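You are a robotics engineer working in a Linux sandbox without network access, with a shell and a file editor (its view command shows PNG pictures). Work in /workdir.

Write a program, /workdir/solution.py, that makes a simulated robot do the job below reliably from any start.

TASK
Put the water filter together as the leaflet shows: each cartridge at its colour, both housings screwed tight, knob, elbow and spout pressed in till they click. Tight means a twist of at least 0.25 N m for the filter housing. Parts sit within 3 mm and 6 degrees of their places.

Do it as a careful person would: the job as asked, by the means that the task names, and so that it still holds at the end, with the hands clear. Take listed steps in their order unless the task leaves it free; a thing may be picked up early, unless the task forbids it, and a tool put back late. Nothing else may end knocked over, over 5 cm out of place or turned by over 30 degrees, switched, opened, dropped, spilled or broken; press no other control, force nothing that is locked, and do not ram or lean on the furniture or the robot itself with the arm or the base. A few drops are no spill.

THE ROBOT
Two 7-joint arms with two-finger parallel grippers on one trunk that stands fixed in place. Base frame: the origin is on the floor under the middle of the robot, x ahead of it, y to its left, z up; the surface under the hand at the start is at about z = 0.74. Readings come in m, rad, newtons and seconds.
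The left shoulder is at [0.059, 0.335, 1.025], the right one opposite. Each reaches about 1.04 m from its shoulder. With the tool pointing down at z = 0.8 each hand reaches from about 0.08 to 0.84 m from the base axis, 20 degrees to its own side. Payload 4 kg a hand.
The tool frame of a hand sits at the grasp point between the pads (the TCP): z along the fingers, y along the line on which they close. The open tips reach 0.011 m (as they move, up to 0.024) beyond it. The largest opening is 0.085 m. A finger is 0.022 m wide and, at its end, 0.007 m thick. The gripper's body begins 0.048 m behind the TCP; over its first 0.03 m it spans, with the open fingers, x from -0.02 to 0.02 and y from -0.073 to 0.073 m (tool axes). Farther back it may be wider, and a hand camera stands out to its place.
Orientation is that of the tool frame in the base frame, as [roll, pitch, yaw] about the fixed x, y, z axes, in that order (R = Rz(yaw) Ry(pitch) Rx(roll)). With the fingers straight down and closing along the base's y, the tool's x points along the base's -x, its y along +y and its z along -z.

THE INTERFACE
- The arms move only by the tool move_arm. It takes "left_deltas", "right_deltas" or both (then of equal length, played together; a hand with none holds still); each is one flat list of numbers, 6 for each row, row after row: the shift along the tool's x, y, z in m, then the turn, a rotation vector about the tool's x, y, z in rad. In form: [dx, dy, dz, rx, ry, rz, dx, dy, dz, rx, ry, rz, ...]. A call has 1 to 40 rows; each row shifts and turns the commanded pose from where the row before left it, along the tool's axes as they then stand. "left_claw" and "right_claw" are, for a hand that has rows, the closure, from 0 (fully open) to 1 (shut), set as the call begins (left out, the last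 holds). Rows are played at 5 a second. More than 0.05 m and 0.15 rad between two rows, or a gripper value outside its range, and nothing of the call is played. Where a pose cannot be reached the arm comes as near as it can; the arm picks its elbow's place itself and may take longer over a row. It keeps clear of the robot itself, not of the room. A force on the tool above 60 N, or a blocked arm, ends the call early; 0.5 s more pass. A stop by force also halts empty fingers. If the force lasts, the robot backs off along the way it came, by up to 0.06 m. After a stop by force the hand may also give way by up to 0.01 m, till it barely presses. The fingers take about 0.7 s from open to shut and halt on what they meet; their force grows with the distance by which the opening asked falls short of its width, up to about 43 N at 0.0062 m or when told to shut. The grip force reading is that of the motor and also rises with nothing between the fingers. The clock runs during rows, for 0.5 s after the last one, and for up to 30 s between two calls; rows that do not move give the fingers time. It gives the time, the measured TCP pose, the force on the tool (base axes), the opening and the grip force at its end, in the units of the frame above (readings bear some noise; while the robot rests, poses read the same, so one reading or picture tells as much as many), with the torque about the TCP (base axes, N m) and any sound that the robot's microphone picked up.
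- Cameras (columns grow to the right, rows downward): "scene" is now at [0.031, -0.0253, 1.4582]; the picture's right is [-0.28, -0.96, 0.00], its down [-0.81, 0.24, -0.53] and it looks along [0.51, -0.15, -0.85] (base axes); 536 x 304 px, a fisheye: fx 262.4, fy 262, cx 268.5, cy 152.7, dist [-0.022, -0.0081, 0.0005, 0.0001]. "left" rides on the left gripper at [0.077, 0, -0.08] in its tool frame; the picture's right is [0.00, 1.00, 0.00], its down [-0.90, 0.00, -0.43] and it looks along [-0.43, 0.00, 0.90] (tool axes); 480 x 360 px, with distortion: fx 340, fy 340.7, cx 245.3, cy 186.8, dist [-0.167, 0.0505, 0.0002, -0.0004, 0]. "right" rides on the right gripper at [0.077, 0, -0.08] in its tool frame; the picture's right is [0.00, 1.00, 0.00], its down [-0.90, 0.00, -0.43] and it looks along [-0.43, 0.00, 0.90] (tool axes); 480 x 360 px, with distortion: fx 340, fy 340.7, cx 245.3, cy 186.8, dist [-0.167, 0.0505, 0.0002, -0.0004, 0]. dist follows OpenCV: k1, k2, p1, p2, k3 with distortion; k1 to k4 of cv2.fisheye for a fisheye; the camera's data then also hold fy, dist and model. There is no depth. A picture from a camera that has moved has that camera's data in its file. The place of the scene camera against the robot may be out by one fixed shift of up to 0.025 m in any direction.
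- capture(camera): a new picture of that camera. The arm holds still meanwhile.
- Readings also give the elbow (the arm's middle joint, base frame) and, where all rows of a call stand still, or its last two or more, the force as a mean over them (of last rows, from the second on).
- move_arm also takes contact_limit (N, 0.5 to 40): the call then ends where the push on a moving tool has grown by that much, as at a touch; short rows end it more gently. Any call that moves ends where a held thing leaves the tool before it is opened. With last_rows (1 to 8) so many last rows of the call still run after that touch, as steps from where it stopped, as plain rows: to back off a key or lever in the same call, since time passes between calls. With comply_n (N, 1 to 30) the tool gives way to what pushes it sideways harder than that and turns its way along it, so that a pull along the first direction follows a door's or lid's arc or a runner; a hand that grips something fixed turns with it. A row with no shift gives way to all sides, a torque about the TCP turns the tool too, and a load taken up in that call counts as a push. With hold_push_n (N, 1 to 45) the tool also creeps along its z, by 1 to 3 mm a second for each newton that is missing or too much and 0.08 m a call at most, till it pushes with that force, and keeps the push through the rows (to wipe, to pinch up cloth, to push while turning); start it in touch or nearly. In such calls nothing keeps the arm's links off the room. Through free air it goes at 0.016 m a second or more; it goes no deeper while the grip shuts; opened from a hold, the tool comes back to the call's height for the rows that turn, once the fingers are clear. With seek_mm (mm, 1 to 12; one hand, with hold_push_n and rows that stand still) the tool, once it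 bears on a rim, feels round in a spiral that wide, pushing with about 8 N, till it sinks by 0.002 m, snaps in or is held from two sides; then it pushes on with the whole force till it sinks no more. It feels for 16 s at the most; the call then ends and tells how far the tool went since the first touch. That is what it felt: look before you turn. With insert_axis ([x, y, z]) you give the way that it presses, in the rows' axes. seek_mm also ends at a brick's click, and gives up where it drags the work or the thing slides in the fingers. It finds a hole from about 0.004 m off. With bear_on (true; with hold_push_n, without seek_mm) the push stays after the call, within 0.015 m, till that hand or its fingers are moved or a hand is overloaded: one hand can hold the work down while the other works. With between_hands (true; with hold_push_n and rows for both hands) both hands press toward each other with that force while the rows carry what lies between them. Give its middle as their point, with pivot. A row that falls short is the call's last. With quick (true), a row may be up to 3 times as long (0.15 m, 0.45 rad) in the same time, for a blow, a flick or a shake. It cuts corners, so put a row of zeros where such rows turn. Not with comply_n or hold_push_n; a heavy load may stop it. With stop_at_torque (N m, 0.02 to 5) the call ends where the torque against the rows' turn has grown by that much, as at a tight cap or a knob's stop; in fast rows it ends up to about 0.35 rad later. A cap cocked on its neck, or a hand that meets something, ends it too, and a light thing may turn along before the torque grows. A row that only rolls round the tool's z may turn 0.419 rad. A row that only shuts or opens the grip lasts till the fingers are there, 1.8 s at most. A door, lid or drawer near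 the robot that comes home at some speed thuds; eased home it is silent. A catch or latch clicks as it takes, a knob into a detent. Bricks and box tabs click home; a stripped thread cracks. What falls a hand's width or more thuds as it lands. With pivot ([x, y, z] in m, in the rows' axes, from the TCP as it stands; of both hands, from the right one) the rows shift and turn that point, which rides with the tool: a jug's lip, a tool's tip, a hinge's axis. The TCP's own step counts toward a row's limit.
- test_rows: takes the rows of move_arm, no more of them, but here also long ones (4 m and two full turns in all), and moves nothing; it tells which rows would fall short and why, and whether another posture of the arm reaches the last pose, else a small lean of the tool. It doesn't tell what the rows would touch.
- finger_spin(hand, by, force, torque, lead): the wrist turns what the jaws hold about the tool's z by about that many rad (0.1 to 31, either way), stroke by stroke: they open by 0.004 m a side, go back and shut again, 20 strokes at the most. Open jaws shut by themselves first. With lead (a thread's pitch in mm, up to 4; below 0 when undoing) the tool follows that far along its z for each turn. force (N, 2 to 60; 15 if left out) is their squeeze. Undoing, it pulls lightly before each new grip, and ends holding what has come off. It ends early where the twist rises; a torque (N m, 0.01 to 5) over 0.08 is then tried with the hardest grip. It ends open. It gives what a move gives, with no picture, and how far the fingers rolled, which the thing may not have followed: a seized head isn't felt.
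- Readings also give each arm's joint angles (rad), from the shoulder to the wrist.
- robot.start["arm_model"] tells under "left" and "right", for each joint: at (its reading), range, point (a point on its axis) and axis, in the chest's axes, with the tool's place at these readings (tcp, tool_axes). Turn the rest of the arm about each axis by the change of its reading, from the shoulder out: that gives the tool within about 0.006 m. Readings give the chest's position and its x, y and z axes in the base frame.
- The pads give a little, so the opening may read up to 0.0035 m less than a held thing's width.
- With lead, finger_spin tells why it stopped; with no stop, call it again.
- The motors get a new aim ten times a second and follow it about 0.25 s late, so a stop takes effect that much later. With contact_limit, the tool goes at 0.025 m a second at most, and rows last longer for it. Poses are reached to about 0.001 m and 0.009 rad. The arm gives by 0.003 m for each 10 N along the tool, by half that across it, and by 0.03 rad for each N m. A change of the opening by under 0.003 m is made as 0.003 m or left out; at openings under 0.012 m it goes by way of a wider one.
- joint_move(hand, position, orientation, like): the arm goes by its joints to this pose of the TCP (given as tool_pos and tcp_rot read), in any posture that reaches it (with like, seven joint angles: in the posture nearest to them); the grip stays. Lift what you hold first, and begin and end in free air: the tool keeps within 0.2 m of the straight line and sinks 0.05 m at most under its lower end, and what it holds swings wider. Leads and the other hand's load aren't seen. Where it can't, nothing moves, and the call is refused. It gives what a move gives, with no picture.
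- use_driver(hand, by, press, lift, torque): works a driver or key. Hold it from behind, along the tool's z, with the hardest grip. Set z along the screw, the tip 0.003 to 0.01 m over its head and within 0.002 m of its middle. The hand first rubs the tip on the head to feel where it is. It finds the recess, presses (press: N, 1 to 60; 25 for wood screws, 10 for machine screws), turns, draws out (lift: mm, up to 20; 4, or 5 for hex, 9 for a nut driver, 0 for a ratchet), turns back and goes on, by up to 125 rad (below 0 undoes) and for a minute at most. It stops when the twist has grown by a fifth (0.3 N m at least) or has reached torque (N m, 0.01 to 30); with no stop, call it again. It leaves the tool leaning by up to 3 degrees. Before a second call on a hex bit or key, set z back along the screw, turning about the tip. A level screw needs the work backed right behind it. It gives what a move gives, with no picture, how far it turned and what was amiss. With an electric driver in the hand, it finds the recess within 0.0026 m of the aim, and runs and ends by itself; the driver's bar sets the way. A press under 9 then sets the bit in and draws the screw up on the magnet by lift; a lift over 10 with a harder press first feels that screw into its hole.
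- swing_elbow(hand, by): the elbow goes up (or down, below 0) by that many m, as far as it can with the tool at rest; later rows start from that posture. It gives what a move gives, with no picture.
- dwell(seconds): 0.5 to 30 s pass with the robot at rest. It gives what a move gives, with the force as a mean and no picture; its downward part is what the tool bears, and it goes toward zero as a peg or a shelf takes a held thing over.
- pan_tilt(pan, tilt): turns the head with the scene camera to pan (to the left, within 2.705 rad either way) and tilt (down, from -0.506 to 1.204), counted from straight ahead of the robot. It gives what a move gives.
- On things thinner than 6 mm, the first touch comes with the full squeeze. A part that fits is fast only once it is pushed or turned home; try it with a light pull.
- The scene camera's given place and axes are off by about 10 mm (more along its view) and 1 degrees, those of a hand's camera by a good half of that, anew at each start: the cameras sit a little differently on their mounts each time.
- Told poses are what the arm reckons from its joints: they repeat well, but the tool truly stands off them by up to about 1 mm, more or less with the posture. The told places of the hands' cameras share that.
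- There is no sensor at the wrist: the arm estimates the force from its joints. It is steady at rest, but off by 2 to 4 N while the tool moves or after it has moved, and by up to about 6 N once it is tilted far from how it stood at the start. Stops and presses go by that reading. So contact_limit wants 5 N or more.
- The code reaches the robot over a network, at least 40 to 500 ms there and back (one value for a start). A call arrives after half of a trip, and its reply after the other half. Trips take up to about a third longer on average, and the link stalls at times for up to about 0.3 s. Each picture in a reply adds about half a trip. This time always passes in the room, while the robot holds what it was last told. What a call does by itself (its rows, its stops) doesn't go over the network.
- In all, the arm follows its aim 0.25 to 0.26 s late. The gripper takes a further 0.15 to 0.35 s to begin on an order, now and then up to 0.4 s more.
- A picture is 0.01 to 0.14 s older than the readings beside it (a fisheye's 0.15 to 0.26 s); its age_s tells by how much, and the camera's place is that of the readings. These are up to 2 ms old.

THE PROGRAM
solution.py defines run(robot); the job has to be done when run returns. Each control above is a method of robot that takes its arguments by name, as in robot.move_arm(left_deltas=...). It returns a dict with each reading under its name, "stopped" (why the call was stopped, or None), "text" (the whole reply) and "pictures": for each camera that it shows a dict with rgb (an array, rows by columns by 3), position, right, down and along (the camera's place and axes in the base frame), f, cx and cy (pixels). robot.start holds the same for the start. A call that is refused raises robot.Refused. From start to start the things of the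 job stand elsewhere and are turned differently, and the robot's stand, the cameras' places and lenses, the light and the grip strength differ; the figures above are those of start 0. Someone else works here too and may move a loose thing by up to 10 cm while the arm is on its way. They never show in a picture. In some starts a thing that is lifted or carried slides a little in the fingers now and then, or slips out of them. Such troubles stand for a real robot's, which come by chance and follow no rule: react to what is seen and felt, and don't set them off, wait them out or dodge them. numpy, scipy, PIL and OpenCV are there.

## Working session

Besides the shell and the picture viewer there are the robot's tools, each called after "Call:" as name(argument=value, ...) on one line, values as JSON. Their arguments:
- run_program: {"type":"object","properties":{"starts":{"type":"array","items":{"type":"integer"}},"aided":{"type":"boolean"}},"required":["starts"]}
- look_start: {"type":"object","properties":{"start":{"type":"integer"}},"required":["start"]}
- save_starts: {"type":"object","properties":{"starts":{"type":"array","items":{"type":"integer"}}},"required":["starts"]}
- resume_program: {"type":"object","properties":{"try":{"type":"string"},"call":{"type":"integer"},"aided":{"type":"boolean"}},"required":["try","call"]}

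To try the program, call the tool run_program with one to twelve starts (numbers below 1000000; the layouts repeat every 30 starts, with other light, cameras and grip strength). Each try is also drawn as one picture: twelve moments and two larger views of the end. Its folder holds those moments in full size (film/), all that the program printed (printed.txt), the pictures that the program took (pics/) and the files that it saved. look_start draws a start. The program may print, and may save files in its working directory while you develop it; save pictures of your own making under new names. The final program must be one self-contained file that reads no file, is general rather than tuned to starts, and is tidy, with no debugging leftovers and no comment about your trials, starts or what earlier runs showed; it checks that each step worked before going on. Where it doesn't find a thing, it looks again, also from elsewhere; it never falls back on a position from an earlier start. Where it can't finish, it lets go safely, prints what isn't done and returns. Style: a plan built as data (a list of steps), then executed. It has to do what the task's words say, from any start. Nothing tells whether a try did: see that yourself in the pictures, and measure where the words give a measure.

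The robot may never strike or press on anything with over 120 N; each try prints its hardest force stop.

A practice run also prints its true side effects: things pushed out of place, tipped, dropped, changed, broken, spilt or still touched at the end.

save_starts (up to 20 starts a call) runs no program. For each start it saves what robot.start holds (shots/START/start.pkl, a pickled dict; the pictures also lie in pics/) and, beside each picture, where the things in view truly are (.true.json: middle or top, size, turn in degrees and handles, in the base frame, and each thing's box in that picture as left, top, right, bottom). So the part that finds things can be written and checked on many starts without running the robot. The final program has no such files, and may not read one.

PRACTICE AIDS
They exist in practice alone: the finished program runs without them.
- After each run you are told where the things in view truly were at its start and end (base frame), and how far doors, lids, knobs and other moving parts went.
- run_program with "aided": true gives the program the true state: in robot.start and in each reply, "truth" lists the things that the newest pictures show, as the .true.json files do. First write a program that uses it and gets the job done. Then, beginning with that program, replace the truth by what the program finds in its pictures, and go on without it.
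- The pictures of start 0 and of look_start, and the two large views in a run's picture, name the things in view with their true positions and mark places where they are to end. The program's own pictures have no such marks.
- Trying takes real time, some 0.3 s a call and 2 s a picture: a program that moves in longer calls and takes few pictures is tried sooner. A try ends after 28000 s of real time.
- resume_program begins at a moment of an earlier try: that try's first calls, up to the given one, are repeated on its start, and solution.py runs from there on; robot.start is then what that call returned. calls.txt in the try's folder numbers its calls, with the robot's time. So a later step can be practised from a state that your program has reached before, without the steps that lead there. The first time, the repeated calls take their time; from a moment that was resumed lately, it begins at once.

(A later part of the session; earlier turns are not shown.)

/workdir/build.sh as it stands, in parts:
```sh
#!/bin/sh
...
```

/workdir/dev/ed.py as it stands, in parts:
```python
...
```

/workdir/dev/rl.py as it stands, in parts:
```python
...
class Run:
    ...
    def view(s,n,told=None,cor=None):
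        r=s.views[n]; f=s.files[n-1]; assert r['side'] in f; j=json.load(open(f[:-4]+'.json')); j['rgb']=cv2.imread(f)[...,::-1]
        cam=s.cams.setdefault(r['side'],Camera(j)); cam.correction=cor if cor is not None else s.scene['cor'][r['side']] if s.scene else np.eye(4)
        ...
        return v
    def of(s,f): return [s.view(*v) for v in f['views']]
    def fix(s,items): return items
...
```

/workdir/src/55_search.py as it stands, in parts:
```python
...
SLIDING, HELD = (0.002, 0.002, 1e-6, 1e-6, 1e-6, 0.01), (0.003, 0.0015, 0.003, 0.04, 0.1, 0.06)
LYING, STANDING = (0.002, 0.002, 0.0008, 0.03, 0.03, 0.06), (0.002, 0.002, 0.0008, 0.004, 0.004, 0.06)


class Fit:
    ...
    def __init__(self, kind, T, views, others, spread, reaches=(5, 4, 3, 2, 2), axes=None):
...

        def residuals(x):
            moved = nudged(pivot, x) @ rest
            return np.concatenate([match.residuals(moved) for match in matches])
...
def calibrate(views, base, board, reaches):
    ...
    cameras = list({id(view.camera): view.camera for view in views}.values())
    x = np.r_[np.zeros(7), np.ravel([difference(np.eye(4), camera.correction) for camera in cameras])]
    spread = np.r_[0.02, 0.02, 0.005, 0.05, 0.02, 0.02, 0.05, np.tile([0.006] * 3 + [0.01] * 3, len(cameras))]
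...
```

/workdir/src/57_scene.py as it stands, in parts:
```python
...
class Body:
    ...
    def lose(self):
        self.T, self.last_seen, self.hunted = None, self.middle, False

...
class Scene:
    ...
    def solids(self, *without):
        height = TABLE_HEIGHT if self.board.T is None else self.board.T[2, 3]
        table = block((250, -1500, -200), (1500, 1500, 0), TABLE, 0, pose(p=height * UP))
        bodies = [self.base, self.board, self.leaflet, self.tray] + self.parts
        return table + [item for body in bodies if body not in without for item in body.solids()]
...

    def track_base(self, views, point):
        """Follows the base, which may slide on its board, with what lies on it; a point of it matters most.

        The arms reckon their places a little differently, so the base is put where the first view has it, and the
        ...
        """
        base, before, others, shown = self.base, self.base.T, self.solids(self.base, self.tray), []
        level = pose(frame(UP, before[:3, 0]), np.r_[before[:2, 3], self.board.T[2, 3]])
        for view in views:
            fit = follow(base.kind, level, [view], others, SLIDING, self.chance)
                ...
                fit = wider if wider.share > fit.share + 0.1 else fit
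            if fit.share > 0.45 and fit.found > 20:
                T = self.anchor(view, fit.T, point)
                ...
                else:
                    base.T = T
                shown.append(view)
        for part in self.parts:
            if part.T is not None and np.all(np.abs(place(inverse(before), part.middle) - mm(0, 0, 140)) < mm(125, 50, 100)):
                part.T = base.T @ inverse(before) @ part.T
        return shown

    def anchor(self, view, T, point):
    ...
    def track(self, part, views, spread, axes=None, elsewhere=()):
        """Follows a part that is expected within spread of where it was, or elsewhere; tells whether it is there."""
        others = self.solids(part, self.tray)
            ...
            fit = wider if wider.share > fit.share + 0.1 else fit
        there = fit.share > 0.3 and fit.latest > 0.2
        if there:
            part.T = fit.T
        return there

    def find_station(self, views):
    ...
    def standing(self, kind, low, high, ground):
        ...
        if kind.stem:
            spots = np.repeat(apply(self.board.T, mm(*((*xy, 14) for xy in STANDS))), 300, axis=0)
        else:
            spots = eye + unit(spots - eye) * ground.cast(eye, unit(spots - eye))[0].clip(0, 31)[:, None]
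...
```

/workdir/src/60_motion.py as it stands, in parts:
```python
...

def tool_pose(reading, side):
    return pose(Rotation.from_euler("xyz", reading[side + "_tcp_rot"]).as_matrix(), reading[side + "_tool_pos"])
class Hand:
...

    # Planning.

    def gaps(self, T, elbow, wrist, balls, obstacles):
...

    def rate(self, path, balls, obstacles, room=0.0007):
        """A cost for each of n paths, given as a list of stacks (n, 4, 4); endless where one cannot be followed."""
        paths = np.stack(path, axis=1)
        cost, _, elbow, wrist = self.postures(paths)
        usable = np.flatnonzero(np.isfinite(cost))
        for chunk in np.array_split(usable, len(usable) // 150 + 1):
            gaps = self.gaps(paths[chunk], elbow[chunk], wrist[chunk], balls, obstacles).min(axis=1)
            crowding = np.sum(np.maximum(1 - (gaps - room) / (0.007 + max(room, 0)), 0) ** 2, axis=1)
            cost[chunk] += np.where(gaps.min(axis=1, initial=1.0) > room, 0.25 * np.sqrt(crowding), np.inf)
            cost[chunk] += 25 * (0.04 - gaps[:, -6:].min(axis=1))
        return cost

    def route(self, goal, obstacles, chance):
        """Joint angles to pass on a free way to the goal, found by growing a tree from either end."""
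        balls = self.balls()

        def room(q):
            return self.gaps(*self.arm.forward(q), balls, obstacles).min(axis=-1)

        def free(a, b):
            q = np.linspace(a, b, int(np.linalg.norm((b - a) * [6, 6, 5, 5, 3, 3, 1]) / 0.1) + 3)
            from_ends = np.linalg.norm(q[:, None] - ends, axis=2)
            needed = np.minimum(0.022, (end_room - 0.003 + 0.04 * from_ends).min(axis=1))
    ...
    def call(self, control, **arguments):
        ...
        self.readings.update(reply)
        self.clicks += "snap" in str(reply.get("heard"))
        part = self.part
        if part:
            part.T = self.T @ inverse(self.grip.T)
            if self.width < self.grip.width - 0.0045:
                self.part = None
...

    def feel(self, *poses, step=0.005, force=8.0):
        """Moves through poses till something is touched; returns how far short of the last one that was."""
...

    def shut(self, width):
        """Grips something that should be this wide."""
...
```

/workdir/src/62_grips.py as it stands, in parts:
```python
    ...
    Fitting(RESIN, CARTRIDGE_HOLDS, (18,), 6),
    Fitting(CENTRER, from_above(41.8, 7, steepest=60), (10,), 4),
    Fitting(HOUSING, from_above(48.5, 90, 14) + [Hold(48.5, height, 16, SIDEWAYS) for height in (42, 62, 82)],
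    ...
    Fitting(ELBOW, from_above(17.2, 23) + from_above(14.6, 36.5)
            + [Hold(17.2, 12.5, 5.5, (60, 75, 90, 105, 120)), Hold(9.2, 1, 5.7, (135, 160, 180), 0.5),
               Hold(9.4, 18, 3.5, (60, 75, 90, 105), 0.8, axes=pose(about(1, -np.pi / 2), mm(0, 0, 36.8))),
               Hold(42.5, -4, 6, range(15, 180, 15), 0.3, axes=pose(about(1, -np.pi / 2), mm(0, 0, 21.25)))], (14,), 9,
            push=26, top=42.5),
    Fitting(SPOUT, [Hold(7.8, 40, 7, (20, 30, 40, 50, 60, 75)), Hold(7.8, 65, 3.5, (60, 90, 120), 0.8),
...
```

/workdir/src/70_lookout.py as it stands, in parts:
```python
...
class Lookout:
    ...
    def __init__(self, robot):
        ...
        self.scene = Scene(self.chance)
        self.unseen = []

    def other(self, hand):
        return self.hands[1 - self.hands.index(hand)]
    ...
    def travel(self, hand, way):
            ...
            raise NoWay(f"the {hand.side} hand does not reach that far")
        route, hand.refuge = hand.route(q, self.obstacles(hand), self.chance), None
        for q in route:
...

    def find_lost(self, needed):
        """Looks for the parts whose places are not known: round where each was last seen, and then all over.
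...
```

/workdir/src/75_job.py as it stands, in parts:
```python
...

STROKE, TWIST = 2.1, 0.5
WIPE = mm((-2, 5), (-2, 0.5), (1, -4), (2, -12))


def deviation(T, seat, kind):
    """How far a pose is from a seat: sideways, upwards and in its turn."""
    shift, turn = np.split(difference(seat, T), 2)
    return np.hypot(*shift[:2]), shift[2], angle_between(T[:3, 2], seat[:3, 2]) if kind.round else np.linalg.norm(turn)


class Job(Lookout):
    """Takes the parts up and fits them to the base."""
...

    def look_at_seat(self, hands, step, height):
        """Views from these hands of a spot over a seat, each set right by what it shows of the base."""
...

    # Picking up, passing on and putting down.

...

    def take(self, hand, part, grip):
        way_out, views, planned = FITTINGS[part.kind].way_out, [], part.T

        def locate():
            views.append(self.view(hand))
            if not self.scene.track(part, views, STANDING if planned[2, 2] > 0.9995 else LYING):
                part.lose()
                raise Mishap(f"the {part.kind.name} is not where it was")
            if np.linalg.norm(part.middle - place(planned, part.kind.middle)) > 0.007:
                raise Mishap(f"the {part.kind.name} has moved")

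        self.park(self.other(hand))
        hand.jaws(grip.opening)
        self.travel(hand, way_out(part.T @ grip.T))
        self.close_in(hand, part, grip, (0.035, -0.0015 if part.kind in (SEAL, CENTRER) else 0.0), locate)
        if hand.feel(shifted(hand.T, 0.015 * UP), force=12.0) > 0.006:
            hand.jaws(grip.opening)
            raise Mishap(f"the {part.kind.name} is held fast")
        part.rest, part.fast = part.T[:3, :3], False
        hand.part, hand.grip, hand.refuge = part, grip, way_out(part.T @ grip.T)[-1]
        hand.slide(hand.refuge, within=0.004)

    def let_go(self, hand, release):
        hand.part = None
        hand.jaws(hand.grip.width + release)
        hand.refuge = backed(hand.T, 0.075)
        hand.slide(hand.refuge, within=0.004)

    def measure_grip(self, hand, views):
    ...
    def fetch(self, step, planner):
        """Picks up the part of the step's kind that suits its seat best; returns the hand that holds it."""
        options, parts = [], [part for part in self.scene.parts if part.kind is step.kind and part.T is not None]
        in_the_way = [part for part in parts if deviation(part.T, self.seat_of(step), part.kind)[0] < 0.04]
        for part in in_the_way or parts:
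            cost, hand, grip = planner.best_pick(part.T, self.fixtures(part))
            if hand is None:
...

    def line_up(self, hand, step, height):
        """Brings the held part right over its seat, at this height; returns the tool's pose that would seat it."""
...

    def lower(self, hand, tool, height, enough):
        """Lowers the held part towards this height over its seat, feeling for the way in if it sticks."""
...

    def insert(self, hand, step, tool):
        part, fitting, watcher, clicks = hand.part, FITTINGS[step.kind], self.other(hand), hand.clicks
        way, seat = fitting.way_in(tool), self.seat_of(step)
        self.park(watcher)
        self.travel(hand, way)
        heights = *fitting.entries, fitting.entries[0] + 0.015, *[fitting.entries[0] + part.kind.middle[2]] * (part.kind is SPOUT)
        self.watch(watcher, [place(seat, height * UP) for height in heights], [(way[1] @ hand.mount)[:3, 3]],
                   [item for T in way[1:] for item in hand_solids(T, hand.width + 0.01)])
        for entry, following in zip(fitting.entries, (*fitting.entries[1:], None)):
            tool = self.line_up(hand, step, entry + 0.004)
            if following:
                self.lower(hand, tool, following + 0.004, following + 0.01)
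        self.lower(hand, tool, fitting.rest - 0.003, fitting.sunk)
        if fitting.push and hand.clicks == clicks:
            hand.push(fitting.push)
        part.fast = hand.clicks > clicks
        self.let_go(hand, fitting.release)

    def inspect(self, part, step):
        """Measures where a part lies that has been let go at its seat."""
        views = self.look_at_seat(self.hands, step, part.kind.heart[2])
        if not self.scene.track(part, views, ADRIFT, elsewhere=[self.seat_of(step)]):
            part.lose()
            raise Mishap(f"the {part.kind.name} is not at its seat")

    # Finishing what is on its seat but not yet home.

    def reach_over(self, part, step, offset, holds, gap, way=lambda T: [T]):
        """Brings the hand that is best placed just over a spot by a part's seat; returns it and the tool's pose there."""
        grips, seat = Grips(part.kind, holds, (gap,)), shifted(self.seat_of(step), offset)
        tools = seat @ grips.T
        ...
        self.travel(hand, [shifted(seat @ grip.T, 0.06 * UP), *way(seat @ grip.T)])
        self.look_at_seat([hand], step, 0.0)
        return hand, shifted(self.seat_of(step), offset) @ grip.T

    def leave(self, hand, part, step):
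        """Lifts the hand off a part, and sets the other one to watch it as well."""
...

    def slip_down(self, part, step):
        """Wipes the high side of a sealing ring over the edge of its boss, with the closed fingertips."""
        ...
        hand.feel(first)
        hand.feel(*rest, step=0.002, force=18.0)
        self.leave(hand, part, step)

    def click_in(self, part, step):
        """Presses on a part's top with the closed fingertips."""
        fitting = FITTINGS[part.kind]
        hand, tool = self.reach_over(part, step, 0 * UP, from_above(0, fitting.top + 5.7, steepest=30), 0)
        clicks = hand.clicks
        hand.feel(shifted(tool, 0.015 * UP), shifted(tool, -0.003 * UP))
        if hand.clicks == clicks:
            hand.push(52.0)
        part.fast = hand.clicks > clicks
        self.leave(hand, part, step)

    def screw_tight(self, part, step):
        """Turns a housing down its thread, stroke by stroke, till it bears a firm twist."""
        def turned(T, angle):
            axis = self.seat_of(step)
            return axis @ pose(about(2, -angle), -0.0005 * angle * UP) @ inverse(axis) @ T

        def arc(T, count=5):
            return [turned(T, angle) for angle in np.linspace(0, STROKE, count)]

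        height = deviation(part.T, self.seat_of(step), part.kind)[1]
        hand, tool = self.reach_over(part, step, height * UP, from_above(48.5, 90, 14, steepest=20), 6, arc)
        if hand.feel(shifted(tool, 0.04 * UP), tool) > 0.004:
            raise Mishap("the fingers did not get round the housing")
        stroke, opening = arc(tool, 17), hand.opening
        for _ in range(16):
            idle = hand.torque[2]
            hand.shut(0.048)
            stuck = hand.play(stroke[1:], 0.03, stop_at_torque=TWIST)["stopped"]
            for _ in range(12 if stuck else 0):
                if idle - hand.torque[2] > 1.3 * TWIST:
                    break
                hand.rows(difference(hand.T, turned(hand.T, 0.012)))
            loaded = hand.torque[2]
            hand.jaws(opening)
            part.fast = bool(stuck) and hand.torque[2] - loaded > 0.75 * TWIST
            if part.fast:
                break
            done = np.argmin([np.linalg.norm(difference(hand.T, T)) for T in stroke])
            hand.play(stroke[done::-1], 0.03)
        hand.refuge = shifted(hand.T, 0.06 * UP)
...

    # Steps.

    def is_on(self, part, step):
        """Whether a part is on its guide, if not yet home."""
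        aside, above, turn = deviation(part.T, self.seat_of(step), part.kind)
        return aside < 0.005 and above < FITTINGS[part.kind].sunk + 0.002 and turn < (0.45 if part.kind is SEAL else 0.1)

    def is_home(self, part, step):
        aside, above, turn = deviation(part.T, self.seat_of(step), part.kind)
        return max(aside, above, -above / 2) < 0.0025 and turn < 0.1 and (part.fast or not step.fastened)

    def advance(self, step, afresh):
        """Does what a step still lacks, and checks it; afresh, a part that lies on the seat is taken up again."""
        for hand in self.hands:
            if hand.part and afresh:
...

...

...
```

View /workdir/v/a.png

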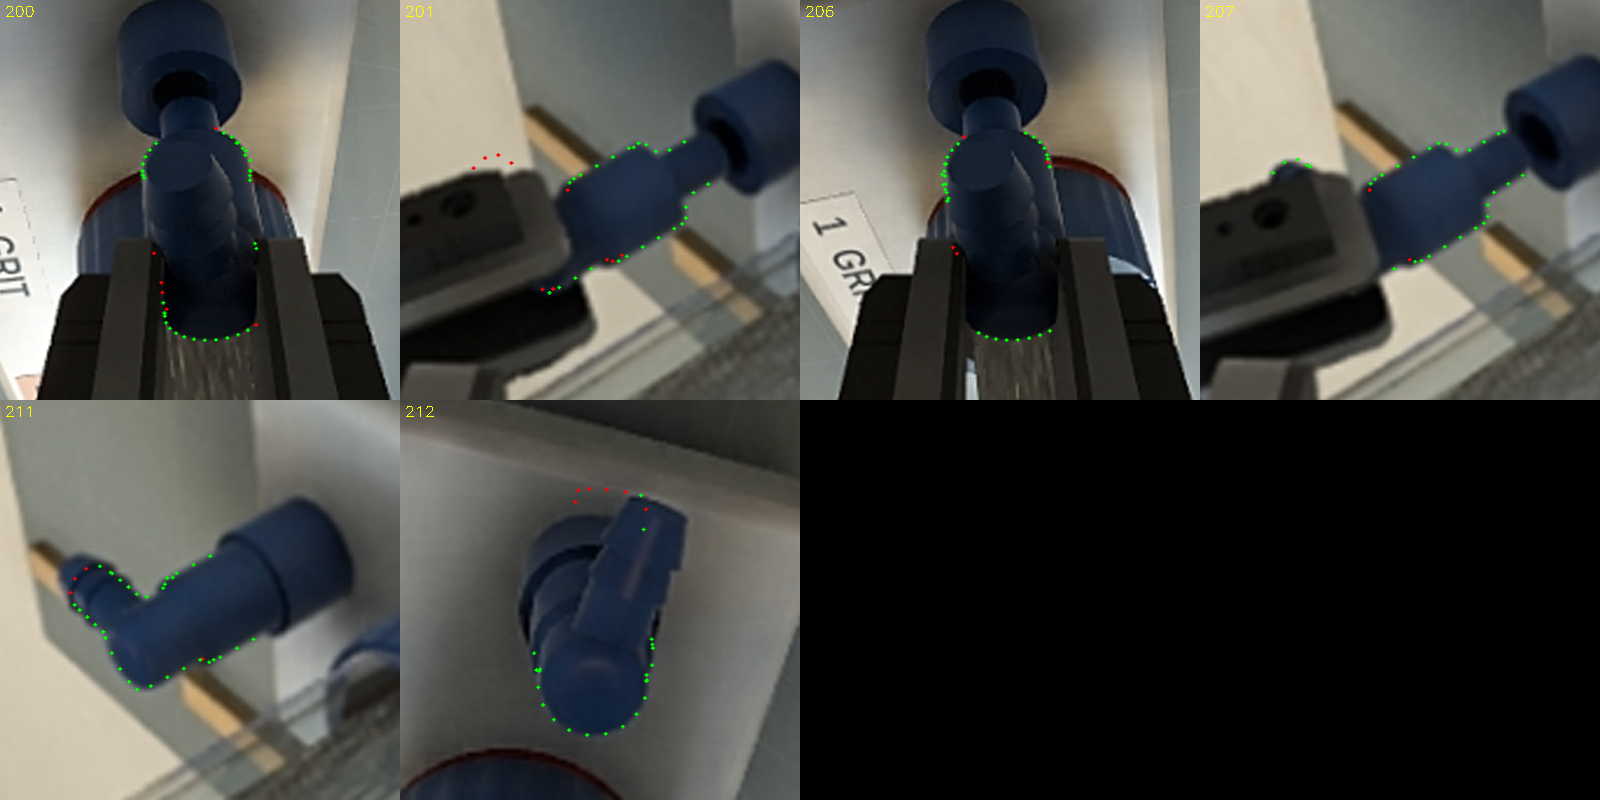

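```bash
cd /workdir; ls runs/018_start128/pics/*.png | wc -l; dev/f.sh 018:135 100 162 "#" 110; cd dev; python3 - <<'EOF'
from ed import *
sub('rl.py',"r=s.views[n]; f=s.files[n-1]; assert r['side'] in f; j=","r=s.views[n]; f=s.file(r); j=")
sub('rl.py',"    def of(s,f)","""    def file(s,r):
        if not hasattr(s,'pos'): s.pos=[(int(os.path.basename(f).split('_')[0]),np.array(json.load(open(f[:-4]+'.json'))['position']),f) for f in s.files]
        return min((abs(n-r['n']+1),f) for n,p,f in s.pos if r['side'] in f and np.abs(p-r['told'][:3,3]).max()<2e-4)[1]
    def of(s,f)""")
EOF
export OMP_NUM_THREADS=1; python3 rl.py 018:135 raw 17 raw 18 raw 19 raw 37 2>&1 | tail -1
```

```text
293
 102.2 # 33 travel/swing R joint | p -77.7 -1.9 220.7 | F -0.8 0.1 -1.4 | w 85.1 g0 
 105.2 # 35 travel/swing R joint | p -472.6 239.7 391.9 | F -0.7 -0.5 -1.8 | w 85.1 g0 
 136.9 # 36 take/jaws R 1 right_claw=0.75 | p -471.3 238.8 389.7 | F -0.8 0.6 -0.4 | w 22.1 g0 
 141.1 # 37 travel/swing R joint | p -244.9 -89.3 144.8 | F -2.0 1.0 -0.8 | w 22.1 g0 
 145.1 # 39 feel R 14 c8 | p -246.7 -90.1 78.4 | F -1.9 -0.3 0.9 | w 22.1 g0 
 148.1 # 41 feel R 8 c8 | p -246.4 -89.6 42.6 | F -1.2 1.4 -2.0 | w 22.1 g0 
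 149.8 # 42 close_in/shut R 1 right_claw=1 | p -246.0 -89.5 43.6 | F -1.9 1.6 1.3 | w 6.4 g51 
 151.3 # 43 feel R 4 c12 | p -245.7 -89.7 58.0 | F -1.5 -0.7 -0.4 | w 6.4 g51 
 152.7 # 44 slide R 3 | p -246.8 -89.8 133.9 | F -1.0 -0.4 -1.2 | w 6.4 g51 
 155.2 # 45 travel/swing R joint | p -45.9 21.4 201.7 | F -0.2 1.6 -1.4 | w 6.4 g51 
 157.5 # 46 travel/swing R joint | p -45.4 33.8 124.0 | F -0.3 -0.8 -0.2 | w 6.4 g51 
 161.2 # 47 travel/swing L joint | p 34.4 12.2 141.1 | F -0.5 -1.3 1.2 | w 85.1 g0 
```

View /workdir/v/a.png

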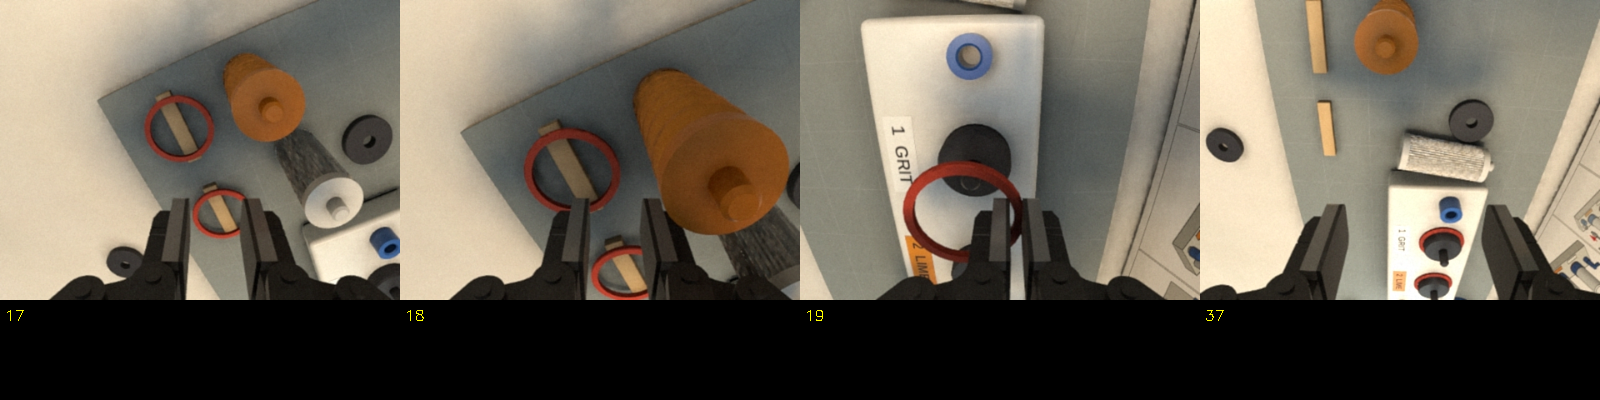

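```bash
cd /workdir/dev; export OMP_NUM_THREADS=1 OPENBLAS_NUM_THREADS=1; cat > c1.py <<'EOF'
from r1 import *
d='../runs/018_start135'; R=list(recs(d)); m=Mock(globals(),15)
h=Hand(m,'right',dict(m.start)); V={r['number']:r for r in R if r['what']=='view'}; S=next(r for r in R if r['what']=='scene'); B=S['B']
P=dict(S['parts']); T0=V[18]['tool']
for name,kind in(('pleated cartridge',PLEATED),('resin cartridge',RESIN)):
    ob=Solids(kind.shape.at(P[name])); print(name, place(inverse(B),P[name][:3,3])*1000)
    for z,w in((78,22),(60,22),(42.6,22),(43.6,6.4),(134,6.4)):
        T=pose(T0[:3,:3],place(B,mm(-246.4,-89.6,z))); bl=hand_balls(w/1000); g=ob.distance(apply(T,bl[:,:3]))-bl[:,3]; print(z,w,round(g.min()*1000,1),bl[g.argmin(),:4]*1000)
T1=V[19]['tool']; print(B[:3,:3].T@T0[:3,:3],B[:3,:3].T@T1[:3,:3])
a=pose(T0[:3,:3],place(B,mm(-246.8,-89.8,133.9))); 
for r in R:
    if r['what']=='follow' and r['kind']=='sealing ring' and r['views'][-1][0]==18: ring=r['out']
G=inverse(pose(T0[:3,:3],place(B,mm(-246.4,-89.6,43.6))))@ring; bl=np.r_[hand_balls(.0064),carried(G,SEAL.balls)]
qa=h.arm.solve(a,h.arm.sketch(a,-.45)[0]); b=pose(T1[:3,:3],place(B,mm(-45.9,21.4,201.7))); qb=h.arm.solve(b,h.arm.sketch(b,-.45)[0]); print(qa,qb)
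ob=Solids(PLEATED.shape.at(P['pleated cartridge']))
for q in np.linspace(qa,qb,11)[:7]:
    T=h.arm.forward(q)[0]; print(place(inverse(B),T[:3,3])*1000, round((ob.distance(apply(T,bl[:,:3]))-bl[:,3]).min()*1000,1))
EOF
python3 c1.py
```

```text
pleated cartridge [-202.48   -32.831   11.337]
78 22 13.4 [  0.     38.444 -27.86    9.   ]
60 22 6.8 [  0.     41.829 -36.034   9.   ]
42.6 22 1.2 [  0.     48.599 -52.383   9.   ]
43.6 6.4 4.2 [  0.     47.983 -57.593   9.   ]
134 6.4 46.0 [-2.5   11.2   13.646  5.   ]
resin cartridge [-269.089  -49.927   11.423]
78 22 3.3 [ 13.     17.922 -20.521   7.   ]
60 22 2.0 [ 13.     17.922 -20.521   7.   ]
42.6 22 1.9 [ 13.     17.922 -20.521   7.   ]
43.6 6.4 4.6 [ 13.    12.09 -49.01   7.  ]
134 6.4 24.3 [ 6.7    6.5   21.346  3.3  ]
[[-0.912  0.41   0.001]
 [ 0.41   0.912  0.001]
 [ 0.     0.002 -1.   ]] [[-1.     0.    -0.002]
 [ 0.     1.    -0.002]
 [ 0.002 -0.002 -1.   ]]
[-0.03   1.088 -0.5    0.683  0.442  1.441 -2.272] [ 0.252  0.897 -0.555  0.896  0.431  1.442 -2.25 ]
[-246.809  -89.75   133.876] 46.2
[-224.235  -82.365  141.111] 37.1
[-202.111  -74.074  148.257] 33.5
[-180.477  -64.901  155.31 ] 36.1
[-159.374  -54.874  162.264] 44.3
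[-138.84   -44.022  169.115] 52.0
[-118.911  -32.377  175.857] 52.0
```

```bash
cd /workdir/dev; cat > /tmp/e2.py <<'EOF'
from ed import *
# --- motion
between('60', '    def rate(self', '    def route(', '''    def rate(self, path, balls, obstacles, room=0.0007):
        """A cost for each of n paths, given as a list of stacks (n, 4, 4); endless where one cannot be followed."""
        paths, balls = np.stack(path, axis=1), balls[np.argsort(balls[:, 3])]
        cost, _, elbow, wrist = self.postures(paths)
        usable, fine = np.flatnonzero(np.isfinite(cost)), np.sum(balls[:, 3] < 0.004)
        for chunk in np.array_split(usable, len(usable) // 150 + 1):
            gaps = self.gaps(paths[chunk], elbow[chunk], wrist[chunk], balls, obstacles).min(axis=1)
            crowding = np.sum(np.maximum(1 - (gaps - room) / (0.007 + max(room, 0)), 0) ** 2, axis=1)
            cost[chunk] += np.where(gaps.min(axis=1, initial=1.0) > room, 0.25 * np.sqrt(crowding), np.inf)
            cost[chunk] += 3 * np.maximum(1 - gaps[:, fine:].min(axis=1) / 0.01, 0) ** 2
            cost[chunk] += 25 * (0.04 - gaps[:, -6:].min(axis=1))
        return cost

''')
sub('60', '''        """Joint angles to pass on a free way to the goal, found by growing a tree from either end."""
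        balls = self.balls()

        def room(q):
            return self.gaps(*self.arm.forward(q), balls, obstacles).min(axis=-1)
''', '''        """Joint angles to pass on a way to the goal, found by growing a tree from either end.

        The way keeps clear of each group of obstacles, and comes close to one only where an end is close to it.
        """
        balls = self.balls()

        def room(q):
            return np.transpose([self.gaps(*self.arm.forward(q), balls, group).min(axis=-1) for group in obstacles])
''')
sub('60', "from_ends = np.linalg.norm(q[:, None] - ends, axis=2)", "from_ends = np.linalg.norm(q[:, None] - ends, axis=2, keepdims=True)")
sub('60', '''        self.clicks += "snap" in str(reply.get("heard"))
        part = self.part
        if part:
            part.T = self.T @ inverse(self.grip.T)
''', '''        part, click = self.part, "snap" in str(reply.get("heard"))
        self.clicks += click
        if part:
            part.T, part.fast = self.T @ inverse(self.grip.T), part.fast or click
''')
sub('60', '''    def shut(self, width):''', '''    def giving_way(self, rest):
        """The row that takes the level load off the tool which has come on since it read this force."""
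        return np.r_[0.00013 * ((self.force - rest) * (1, 1, 0)) @ self.T[:3, :3], 0, 0, 0]

    def shut(self, width):''')
# --- lookout
sub('70', '''        self.unseen = []

''', '''        self.unseen, self.base_lost = [], False

''')
sub('70', "route, hand.refuge = hand.route(q, self.obstacles(hand), self.chance), None", '''known = TRUNK + self.scene.solids(hand.part) + self.other(hand).solids()
        route, hand.refuge = hand.route(q, [Solids(group) for group in (known, self.unseen) if group], self.chance), None''')
sub('70', '''    def find_lost(self, needed):''', '''    def find_base(self):
        """Looks for the base again after it has been moved."""
        self.keep_above(0.93)
        for hand in self.hands:
            self.park(hand)
        views = self.wide_views(0.02)
        self.keep_above(None)
        if not self.scene.find_base(views):
            raise Mishap("the base was not found")
        self.base_lost = False

    def find_lost(self, needed):''')
# --- scene
sub('57', '''        self.T, self.last_seen, self.hunted = None, self.middle, False''', '''        if self.T is not None:
            self.T, self.last_seen, self.hunted = None, self.middle, False''')
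sub('57', "if fit.share > 0.45 and fit.found > 20:", "if fit.share > (0.45 if fit.found > 150 else 0.65) and fit.found > 20:")
sub('57', '''        for part in self.parts:
            if part.T is not None and np.all(np.abs(place(inverse(before), part.middle) - mm(0, 0, 140)) < mm(125, 50, 100)):
                part.T = base.T @ inverse(before) @ part.T
        return shown
''', '''                shown.append(view)
        return shown
'''.replace("                shown.append(view)\n", ""))
sub('57', '''                else:
                    base.T = T
''', '''                else:
                    self.move_base(T)
''')
sub('57', '''        base, before, others, shown = self.base, self.base.T, self.solids(self.base, self.tray), []
        level = pose(frame(UP, before[:3, 0]), np.r_[before[:2, 3], self.board.T[2, 3]])
''', '''        base, others, shown = self.base, self.solids(self.base, self.tray), []
        level = pose(frame(UP, base.T[:3, 0]), np.r_[base.T[:2, 3], TABLE_HEIGHT])
''')
sub('57', '''    def track_base(self, views, point):
        """Follows the base, which may slide on its board, with what lies on it; a point of it matters most.
''', '''    def on_base(self, part):
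        return np.all(np.abs(place(inverse(self.base.T), part.middle) - mm(0, 0, 140)) < mm(135, 50, 100))

    def move_base(self, T):
        """Puts the base at this pose, with what lies on it."""
        for part in [part for part in self.parts if part.T is not None and self.on_base(part)]:
            part.T = T @ inverse(self.base.T) @ part.T
        self.base.T = T

    def find_base(self, views):
        """Searches the views for the base, round where it was."""
        guess = nudged(self.base.T, self.chance.normal(size=(6000, 6)) * mm(60, 60, 0, 0, 0, 300))
        guess = pose(frame(UP, guess[:, :3, 0]), guess[:, :3, 3])
        fit = max((Fit(self.base.kind, T, views, self.solids(self.base, self.tray), np.multiply(SLIDING, 5), (9, 6, 4, 3, 2))
                   for T in search(BASE, Evidence(views, []), guess, None, self.chance)[0]), key=lambda fit: fit.share)
        if fit.share > 0.45:
            self.move_base(fit.T)
        return fit.share > 0.45

    def track_base(self, views, point):
        """Follows the base, which may slide on its board; a point of it matters most.
''')
sub('57', '''        height = TABLE_HEIGHT if self.board.T is None else self.board.T[2, 3]
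        table = block((250, -1500, -200), (1500, 1500, 0), TABLE, 0, pose(p=height * UP))
''', '''        table = block((250, -1500, -200), (1500, 1500, 0), TABLE, 0, pose(p=TABLE_HEIGHT * UP))
''')
sub('57', '''or elsewhere; tells whether it is there."""''', '''or elsewhere; tells how well it fits, if at all."""''')
sub('57', '''        there = fit.share > 0.3 and fit.latest > 0.2
        if there:
            part.T = fit.T
        return there
''', '''        if fit.share < 0.3 or fit.latest < 0.2:
            return 0.0
        part.T = fit.T
        return fit.share
''')
sub('57', '''            spots = np.repeat(apply(self.board.T, mm(*((*xy, 14) for xy in STANDS))), 300, axis=0)
''', '''            spots = np.repeat(np.r_[apply(self.board.T, mm(*((*xy, 14) for xy in STANDS))),
                                    apply(self.base.T, mm((*INLET, 46), (*OUTLET, 46)))], 200, axis=0)
''')
# --- search
between('55', "    x = np.r_[np.zeros(7), np.ravel(", "    def residuals(x):\n        *things", '''    x = np.r_[np.zeros(6), np.ravel([difference(np.eye(4), camera.correction) for camera in cameras])]
    spread = np.r_[np.tile([0.02, 0.02, 0.05], 2), np.tile([0.006] * 3 + [0.01] * 3, len(cameras))]

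    def poses(x):
        mounts = {id(camera): nudged(np.eye(4), step) for camera, step in zip(cameras, x[6:].reshape(-1, 6))}
        return nudged(base, [*x[:2], 0, 0, 0, x[2]]), nudged(board, [*x[3:5], 0, 0, 0, x[5]]), mounts

''')
sub('55', "LYING, STANDING = (0.002, 0.002, 0.0008, 0.03, 0.03, 0.06), (0.002, 0.002, 0.0008, 0.004, 0.004, 0.06)\n",
 "LYING, STANDING = (0.002, 0.002, 0.0008, 0.04, 0.04, 0.06), (0.002, 0.002, 0.0008, 0.004, 0.004, 0.06)\nSEATED = 0.002, 0.002, 0.003, 0.03, 0.03, 0.15\n")
# --- grips
sub('62', "Fitting(CENTRER, from_above(41.8, 7, steepest=60), (10,), 4),", "Fitting(CENTRER, from_above(41.8, 7, steepest=60), (10,), 7.5, top=7),")
sub('62', '''            + [Hold(17.2, 12.5, 5.5, (60, 75, 90, 105, 120)), Hold(9.2, 1, 5.7, (135, 160, 180), 0.5),
               Hold(9.4, 18, 3.5, (60, 75, 90, 105), 0.8, axes=pose(about(1, -np.pi / 2), mm(0, 0, 36.8))),
''', '''            + [Hold(17.2, 21.5, 5.5, (50, 60, 75, 90), 0.4), Hold(17.2, 12.5, 5.5, (60, 75, 90, 105, 120)),
               Hold(9.2, 1, 5.7, (135, 160, 180), 0.5),
''')
sub('62', "            push=26, top=42.5),", "            top=42.5),")
# --- job
between('75', '    def look_at_seat(self', '    # Picking up', '''    def turned(self, step, T, angle):
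        """A pose turned clockwise about a seat's axis, and lowered as by a thread."""
        axis = self.seat_of(step)
        return axis @ pose(about(2, -angle), -0.0005 * angle * UP) @ inverse(axis) @ T

    def look_at_seat(self, hand, step, height, wanted=2, keep_clear=()):
        """Views of a spot over a seat from so many sides, each set right by what it shows of the base.

        This hand stays where it is, the other one goes round if need be.
        """
        point, helper = mm(*step.seat) + height * UP, self.other(hand)
        spots = apply(self.scene.base.T, [point, point - min(height, 0.02) * UP])
        views = [self.view(one) for one in (hand, helper)[:wanted] if one.faces(spots[0])]
        shown = self.scene.track_base(views, point)
        while len(shown) < wanted and len(views) < 4 and self.watch(helper, spots, [view.eye for view in views], keep_clear):
            views.append(self.view(helper))
            shown = self.scene.track_base(shown + views[-1:], point)
        if not shown:
            self.base_lost = True
            raise Mishap("the base is not where it was")
        return shown

''')
sub('60', '''    # Planning.
''', '''    def faces(self, point):
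        """Whether a point lies near enough before the camera to be measured."""
        p = place(inverse(self.T @ self.mount), point)
        return p[2] < 0.35 and self.camera.inside(self.camera.project(p), -60)

    # Planning.
''')
between('75', '    def take(self', '    def let_go(', '''    def take(self, hand, part, grip):
        way_out, views, planned = FITTINGS[part.kind].way_out, [], part.middle
        upright = part.T[2, 2] > 0.9995 and part.kind is not SEAL

        def locate():
            views.append(self.view(hand))
            share = self.scene.track(part, views, STANDING if upright else LYING)
            if not share or np.linalg.norm(part.middle - planned) > 0.007:
                raise (Moved if share > 0.6 else Mishap)(f"the {part.kind.name} is not where it was")

        self.park(self.other(hand))
        hand.jaws(grip.opening)
        self.travel(hand, way_out(part.T @ grip.T))
        try:
            self.close_in(hand, part, grip, (0.035, -DEEPER.get(part.kind, 0.0)), locate)
        except Mishap as trouble:
            if not isinstance(trouble, Moved):
                part.lose()
            raise
        part.fast = self.scene.on_base(part) and hand.feel(shifted(hand.T, 0.015 * UP), force=12.0) > 0.006
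        if part.fast:
            hand.jaws(grip.opening)
            raise Mishap(f"the {part.kind.name} is held fast")
        part.rest = part.T[:3, :3]
        hand.part, hand.grip, hand.refuge = part, grip, way_out(part.T @ grip.T)[-1]
        hand.slide(hand.refuge, within=0.004)

''')
sub('75', "STROKE, TWIST = 2.1, 0.5\n", "STROKE, TWIST = 2.1, 0.5\nDEEPER = {SEAL: 0.003, CENTRER: 0.0015}\n")
sub('60', '''def tool_pose(''', '''class Moved(Mishap):
    """A part has been seen clearly, but in another place than the plan was made for."""


def tool_pose(''')
between('75', '    def line_up(self', '    def lower(', '''    def line_up(self, hand, step, height, keep_clear):
        """Brings the held part right over its seat, at this height; returns the tool's pose that would seat it."""
        part, fitting = hand.part, FITTINGS[step.kind]
        for _ in range(4):
            self.measure_grip(hand, self.look_at_seat(hand, step, height, 2, keep_clear))
            seat = self.seat_of(step)
            if part.kind.round:
                seat = pose(frame(seat[:3, 2], part.T[:3, 0]), seat[:3, 3])
            tool = seat @ hand.grip.T
            aside, above, tilt, turn = deviation(part.T, seat, part.kind)
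            cost = hand.rate([T[None] for T in fitting.way_in(tool)], hand_balls(hand.width), self.fixtures(part),
                             fitting.room - 0.002)
            if not np.isfinite(cost[0]):
                raise Mishap(f"the {part.kind.name} has shifted in the fingers")
            hand.feel(shifted(tool, height * UP))
            if aside < 0.0018 and max(tilt, abs(turn)) < 0.04 and above < height + 0.006:
                break
        return tool

''')
between('75', 'def deviation(', 'class Job', '''def deviation(T, seat, kind):
    """How far a pose is from a seat: sideways, upwards, in its tilt and, unless the kind is round, in its turn."""
    D = inverse(seat) @ T
    return np.hypot(*D[:2, 3]), D[2, 3], angle_between(D[:3, 2], UP), 0.0 if kind.round else np.arctan2(D[1, 0], D[0, 0])


''')
between('75', '    def insert(self', '    # Finishing what', '''    def insert(self, hand, step, tool):
        part, fitting, watcher = hand.part, FITTINGS[step.kind], self.other(hand)
        way, seat = fitting.way_in(tool), self.seat_of(step)
        swept = [item for T in way[1:] for item in hand_solids(T, hand.width + 0.01)]
        self.park(watcher)
        self.travel(hand, way)
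        heights = *fitting.entries, fitting.entries[0] + max(part.kind.heart[2] * bool(part.kind.stem), 0.015)
        self.watch(watcher, [place(seat, height * UP) for height in heights], [(way[1] @ hand.mount)[:3, 3]], swept)
        for entry, following in zip(fitting.entries, (*fitting.entries[1:], None)):
            tool = self.line_up(hand, step, entry + 0.004, swept)
            if following:
                self.lower(hand, tool, following + 0.004, following + 0.01)
        self.lower(hand, tool, fitting.rest - 0.003, fitting.sunk)
        if fitting.push and not part.fast:
            hand.push(fitting.push)
        self.let_go(hand, fitting.release)

    def inspect(self, part, step):
        """Measures where a part lies that has been let go at its seat; how it is turned shows best from above."""
        heart = place(self.seat_of(step), part.kind.heart)
        hand = min(self.hands, key=lambda hand: np.linalg.norm(hand.T[:3, 3] - heart))
        if not part.kind.round:
            top = place(self.seat_of(step), 2 * part.kind.middle[2] * UP)
            self.aim_camera(hand, top, top + 0.17 * UP + LEEWAY / 2, 20 * np.linalg.norm(LEEWAY, axis=1))
        views = self.look_at_seat(hand, step, part.kind.heart[2])
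        if not self.scene.track(part, views, SEATED if part.kind.stem else ADRIFT, elsewhere=[self.seat_of(step)]):
            part.lose()
            raise Mishap(f"the {part.kind.name} is not at its seat")

''')
sub('75', "        self.look_at_seat([hand], step, 0.0)\n", "        self.look_at_seat(hand, step, 0.0, 1, hand_solids(seat @ grip.T, grip.opening))\n")
between('75', '    def leave(self', '    def slip_down', '''    def leave(self, hand):
        hand.slide(hand.refuge, within=0.004)

'''.replace('''    def leave(self, hand):
        hand.slide(hand.refuge, within=0.004)

''', ''))
sub('75', '''        hand.feel(*rest, step=0.002, force=18.0)
        self.leave(hand, part, step)
''', '''        hand.feel(*rest, step=0.002, force=18.0)
        hand.retreat()

    def press_level(self, part, step):
        """Presses a centring ring down its peg, with a fingertip on either side of that."""
        hand, tool = self.reach_over(part, step, 0 * UP, from_above(15, FITTINGS[part.kind].top + 5.7, steepest=30), 0)
        hand.feel(shifted(tool, 0.012 * UP), shifted(tool, -0.003 * UP), force=12.0)
        hand.retreat()

    def swivel(self, part, step, angle):
        """Turns an elbow clockwise in its port."""
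        hand, tool = self.reach_over(part, step, 0.001 * UP, from_above(14.6, 36.5), 8)
        if hand.feel(shifted(tool, 0.02 * UP), tool) > 0.004:
            raise Mishap(f"the fingers did not get round the {part.kind.name}")
        opening, rest = hand.opening, hand.force
        hand.shut(0.0146)
        count = int(abs(angle) / 0.05) + 1
        hand.rows([hand.giving_way(rest)] + [difference(tool, self.turned(step, tool, angle / count))] * count)
        hand.jaws(opening)
        hand.retreat()
''')
between('75', '    def click_in(self', '    # Steps.', '''    def click_in(self, part, step):
        """Presses on a part's top with the closed fingertips, once it points the right way."""
        turn = deviation(part.T, self.seat_of(step), part.kind)[3]
        if abs(turn) > 0.045:
            return self.swivel(part, step, turn)
        hand, tool = self.reach_over(part, step, 0 * UP, from_above(0, FITTINGS[part.kind].top + 5.7, steepest=30), 0)
        clicks = hand.clicks
        hand.feel(shifted(tool, 0.015 * UP), shifted(tool, -0.003 * UP))
        if hand.clicks == clicks:
            hand.push(52.0)
        part.fast = part.fast or hand.clicks > clicks
        hand.retreat()

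    def screw_tight(self, part, step):
        """Turns a housing down its thread, stroke by stroke, till it bears a firm twist."""
        def arc(angle):
            count = int(abs(angle) / 0.135) + 1
            return [difference(tool, self.turned(step, tool, angle / count))] * count

        height = deviation(part.T, self.seat_of(step), part.kind)[1]
        hand, tool = self.reach_over(part, step, height * UP, from_above(48.5, 90, 14, steepest=20), 6,
                                     lambda T: [self.turned(step, T, angle) for angle in np.linspace(0, STROKE, 5)])
        if hand.feel(shifted(tool, 0.04 * UP), tool) > 0.004:
            raise Mishap("the fingers did not get round the housing")
        opening = hand.opening
        for _ in range(16):
            idle, rest, start = hand.torque[2], hand.force, hand.T
            hand.shut(0.048)
            stuck = hand.rows([hand.giving_way(rest)] + arc(STROKE), stop_at_torque=TWIST)["stopped"]
            for _ in range(10 if stuck else 0):
                if idle - hand.torque[2] > 1.3 * TWIST:
                    break
                hand.rows(arc(0.012)[0] + hand.giving_way(rest) / 2)
            loaded, easing = hand.torque[2], hand.giving_way(rest)
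            hand.jaws(opening)
            part.fast = bool(stuck) and hand.torque[2] - loaded > 0.75 * TWIST
            if part.fast:
                break
            hand.rows([easing] + arc(-np.linalg.norm(difference(start, hand.T)[3:]) if stuck else -STROKE))
        hand.refuge = shifted(hand.T, 0.06 * UP)
        hand.retreat()

''')
sub('60', '''    def feel(self''', '''    def retreat(self):
        self.slide(self.refuge, within=0.004)

    def feel(self''')
s=open('/workdir/src/75_job.py').read(); open('/workdir/src/75_job.py','w').write(s.replace("hand.slide(hand.refuge, within=0.004)","hand.retreat()"))
between('75', '    def is_on(self', '    def recover(', '''    def is_on(self, part, step):
        """Whether a part is on its guide, if not yet home."""
        aside, above, tilt, turn = deviation(part.T, self.seat_of(step), part.kind)
        return (aside < 0.005 and above < FITTINGS[part.kind].sunk + 0.002 and abs(turn) < 0.5
                and tilt < (0.45 if part.kind is SEAL else 0.15))

    def is_home(self, part, step):
        aside, above, tilt, turn = deviation(part.T, self.seat_of(step), part.kind)
        if step.fastened:
            return part.fast and max(aside, abs(above)) < 0.0035 and max(tilt, abs(turn)) < 0.15
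        return aside < 0.003 and -0.005 < above < 0.002 and tilt < 0.09

    def advance(self, step, afresh):
        """Does what a step still lacks, and checks it; afresh, a part that lies on the seat is taken up again."""
        if self.base_lost:
            self.find_base()
        for hand in self.hands:
            if hand.part and afresh:
                self.set_down(hand)
        part = None
        if not any(hand.part for hand in self.hands):
            self.find_lost(step.kind)
            part = next(iter(self.at_seat(step, 0.012)), None)
        if part:
            self.inspect(part, step)
        stuck = part and not part.fast and (not step.finish or afresh and part.kind not in (SEAL, HOUSING))
        if not part or not self.is_home(part, step) and (stuck or not self.is_on(part, step)):
            part = self.bring(step)
            self.inspect(part, step)
        for _ in range(3):
            if step.finish and self.is_on(part, step) and not self.is_home(part, step):
                step.finish(self, part, step)
                self.inspect(part, step)
        if not self.is_home(part, step):
            raise Mishap(f"the {part.kind.name} is not home")
        self.scene.join(part, pose(p=mm(*step.seat)))

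''')
sub('75', '''        options, parts = [], [part for part in self.scene.parts if part.kind is step.kind and part.T is not None]
        in_the_way = [part for part in parts if deviation(part.T, self.seat_of(step), part.kind)[0] < 0.04]
        for part in in_the_way or parts:
''', '''        options = []
        for part in self.at_seat(step, 0.04) or self.at_seat(step, np.inf):
''')
sub('75', '''    def turned(self, step''', '''    def at_seat(self, step, within):
        """The parts of the step's kind that are known to lie no farther than this beside its seat."""
        return [part for part in self.scene.parts if part.kind is step.kind and part.T is not None
                and deviation(part.T, self.seat_of(step), part.kind)[0] < within]

    def turned(self, step''')
sub('80', 'CENTRER, (*WHITE_BOSS, 140))', 'CENTRER, (*WHITE_BOSS, 140), Job.press_level)')
sub('80', 'CENTRER, (*ORANGE_BOSS, 140))', 'CENTRER, (*ORANGE_BOSS, 140), Job.press_level)')
EOF
python3 - < /tmp/e2.py; cd ..; ./build.sh dev; cat dev/dry2.py; grep -n "board.T\[2, 3\]" src/*.py
```

```text
2228 solution.py
"""Dry run of the job with stubbed perception."""
import sys, os, pickle, numpy as np
sys.path.insert(0,'/workdir/dev')
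from mock import Mock
def one(st):
    os.makedirs(f'/tmp/dry_start{st}',exist_ok=True); os.chdir(f'/tmp/dry_start{st}')
    g={}; exec(compile(open('/workdir/solution.py').read(),'/workdir/solution.py','exec'),g)
    f=pickle.load(open(f'/workdir/data/fit{st%30}.pkl','rb')); S=g['Scene']; left=list(f['parts'])
    def station(s,v): s.base.T,s.board.T=f['B'],f['D']; return True
    def leaflet(s,v): s.leaflet.T=f['L']; return True
    def tray(s,v): s.tray.T=f['Y']
    def find(s,p,v,near=None):
        for i,(n,T) in enumerate(left):
            if n==p.kind.name: p.T=T; del left[i]; return True
    S.find_station,S.find_leaflet,S.find_tray,S.find=station,leaflet,tray,find
    g['calibrate']=lambda v,a,b,r:(a,b,1)
    S.track_base=lambda s,v,p:v or [0]; S.anchor=lambda s,v,p:None
    def track(s,part,views,spread,axes=None,elsewhere=()):
        if elsewhere and (part.kind.name!='filter housing' or part.fast) and (part.kind.name!='sealing ring' or 'slip' in seen): part.T=elsewhere[0]
        return True
    S.track=track; seen=set()
    H=g['Hand']; shut=H.shut
    def sh(h,w,*a): m.aim=w; shut(h,w,*a); m.aim=0
    H.shut=sh
    class M(Mock):
        aim=0; strokes=0
        def close(s,h,w): return max(w,s.aim)
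        def move_arm(s,**k):
            r=Mock.move_arm(s,**k); fr=sys._getframe(); names=[]
            while fr: names.append(fr.f_code.co_name); fr=fr.f_back
            if 'slip_down' in names: seen.add('slip')
            if 'push' in names and ('click_in' in names or g['SPY']['job'].scene.parts.__len__()==1): r['heard']='snap'
            if 'stop_at_torque' in k:
                s.strokes+=1
                if s.strokes%3==0: r['left_ft_torque']=r['right_ft_torque']=[0,0,.6]
            return r
    m=M(g,st); g['run'](m); print(st,'t',round(m.t),'calls',m.calls,flush=True)
if __name__=='__main__':
    from multiprocessing import Pool
    Pool(2,maxtasksperchild=1).map(one,list(map(int,sys.argv[1:])),1)
src/75_job.py:126:        T = shifted(T, (board.T[2, 3] + BOARD_TOP / 1000 + 0.002 - lowest)[:, None] * UP)
```

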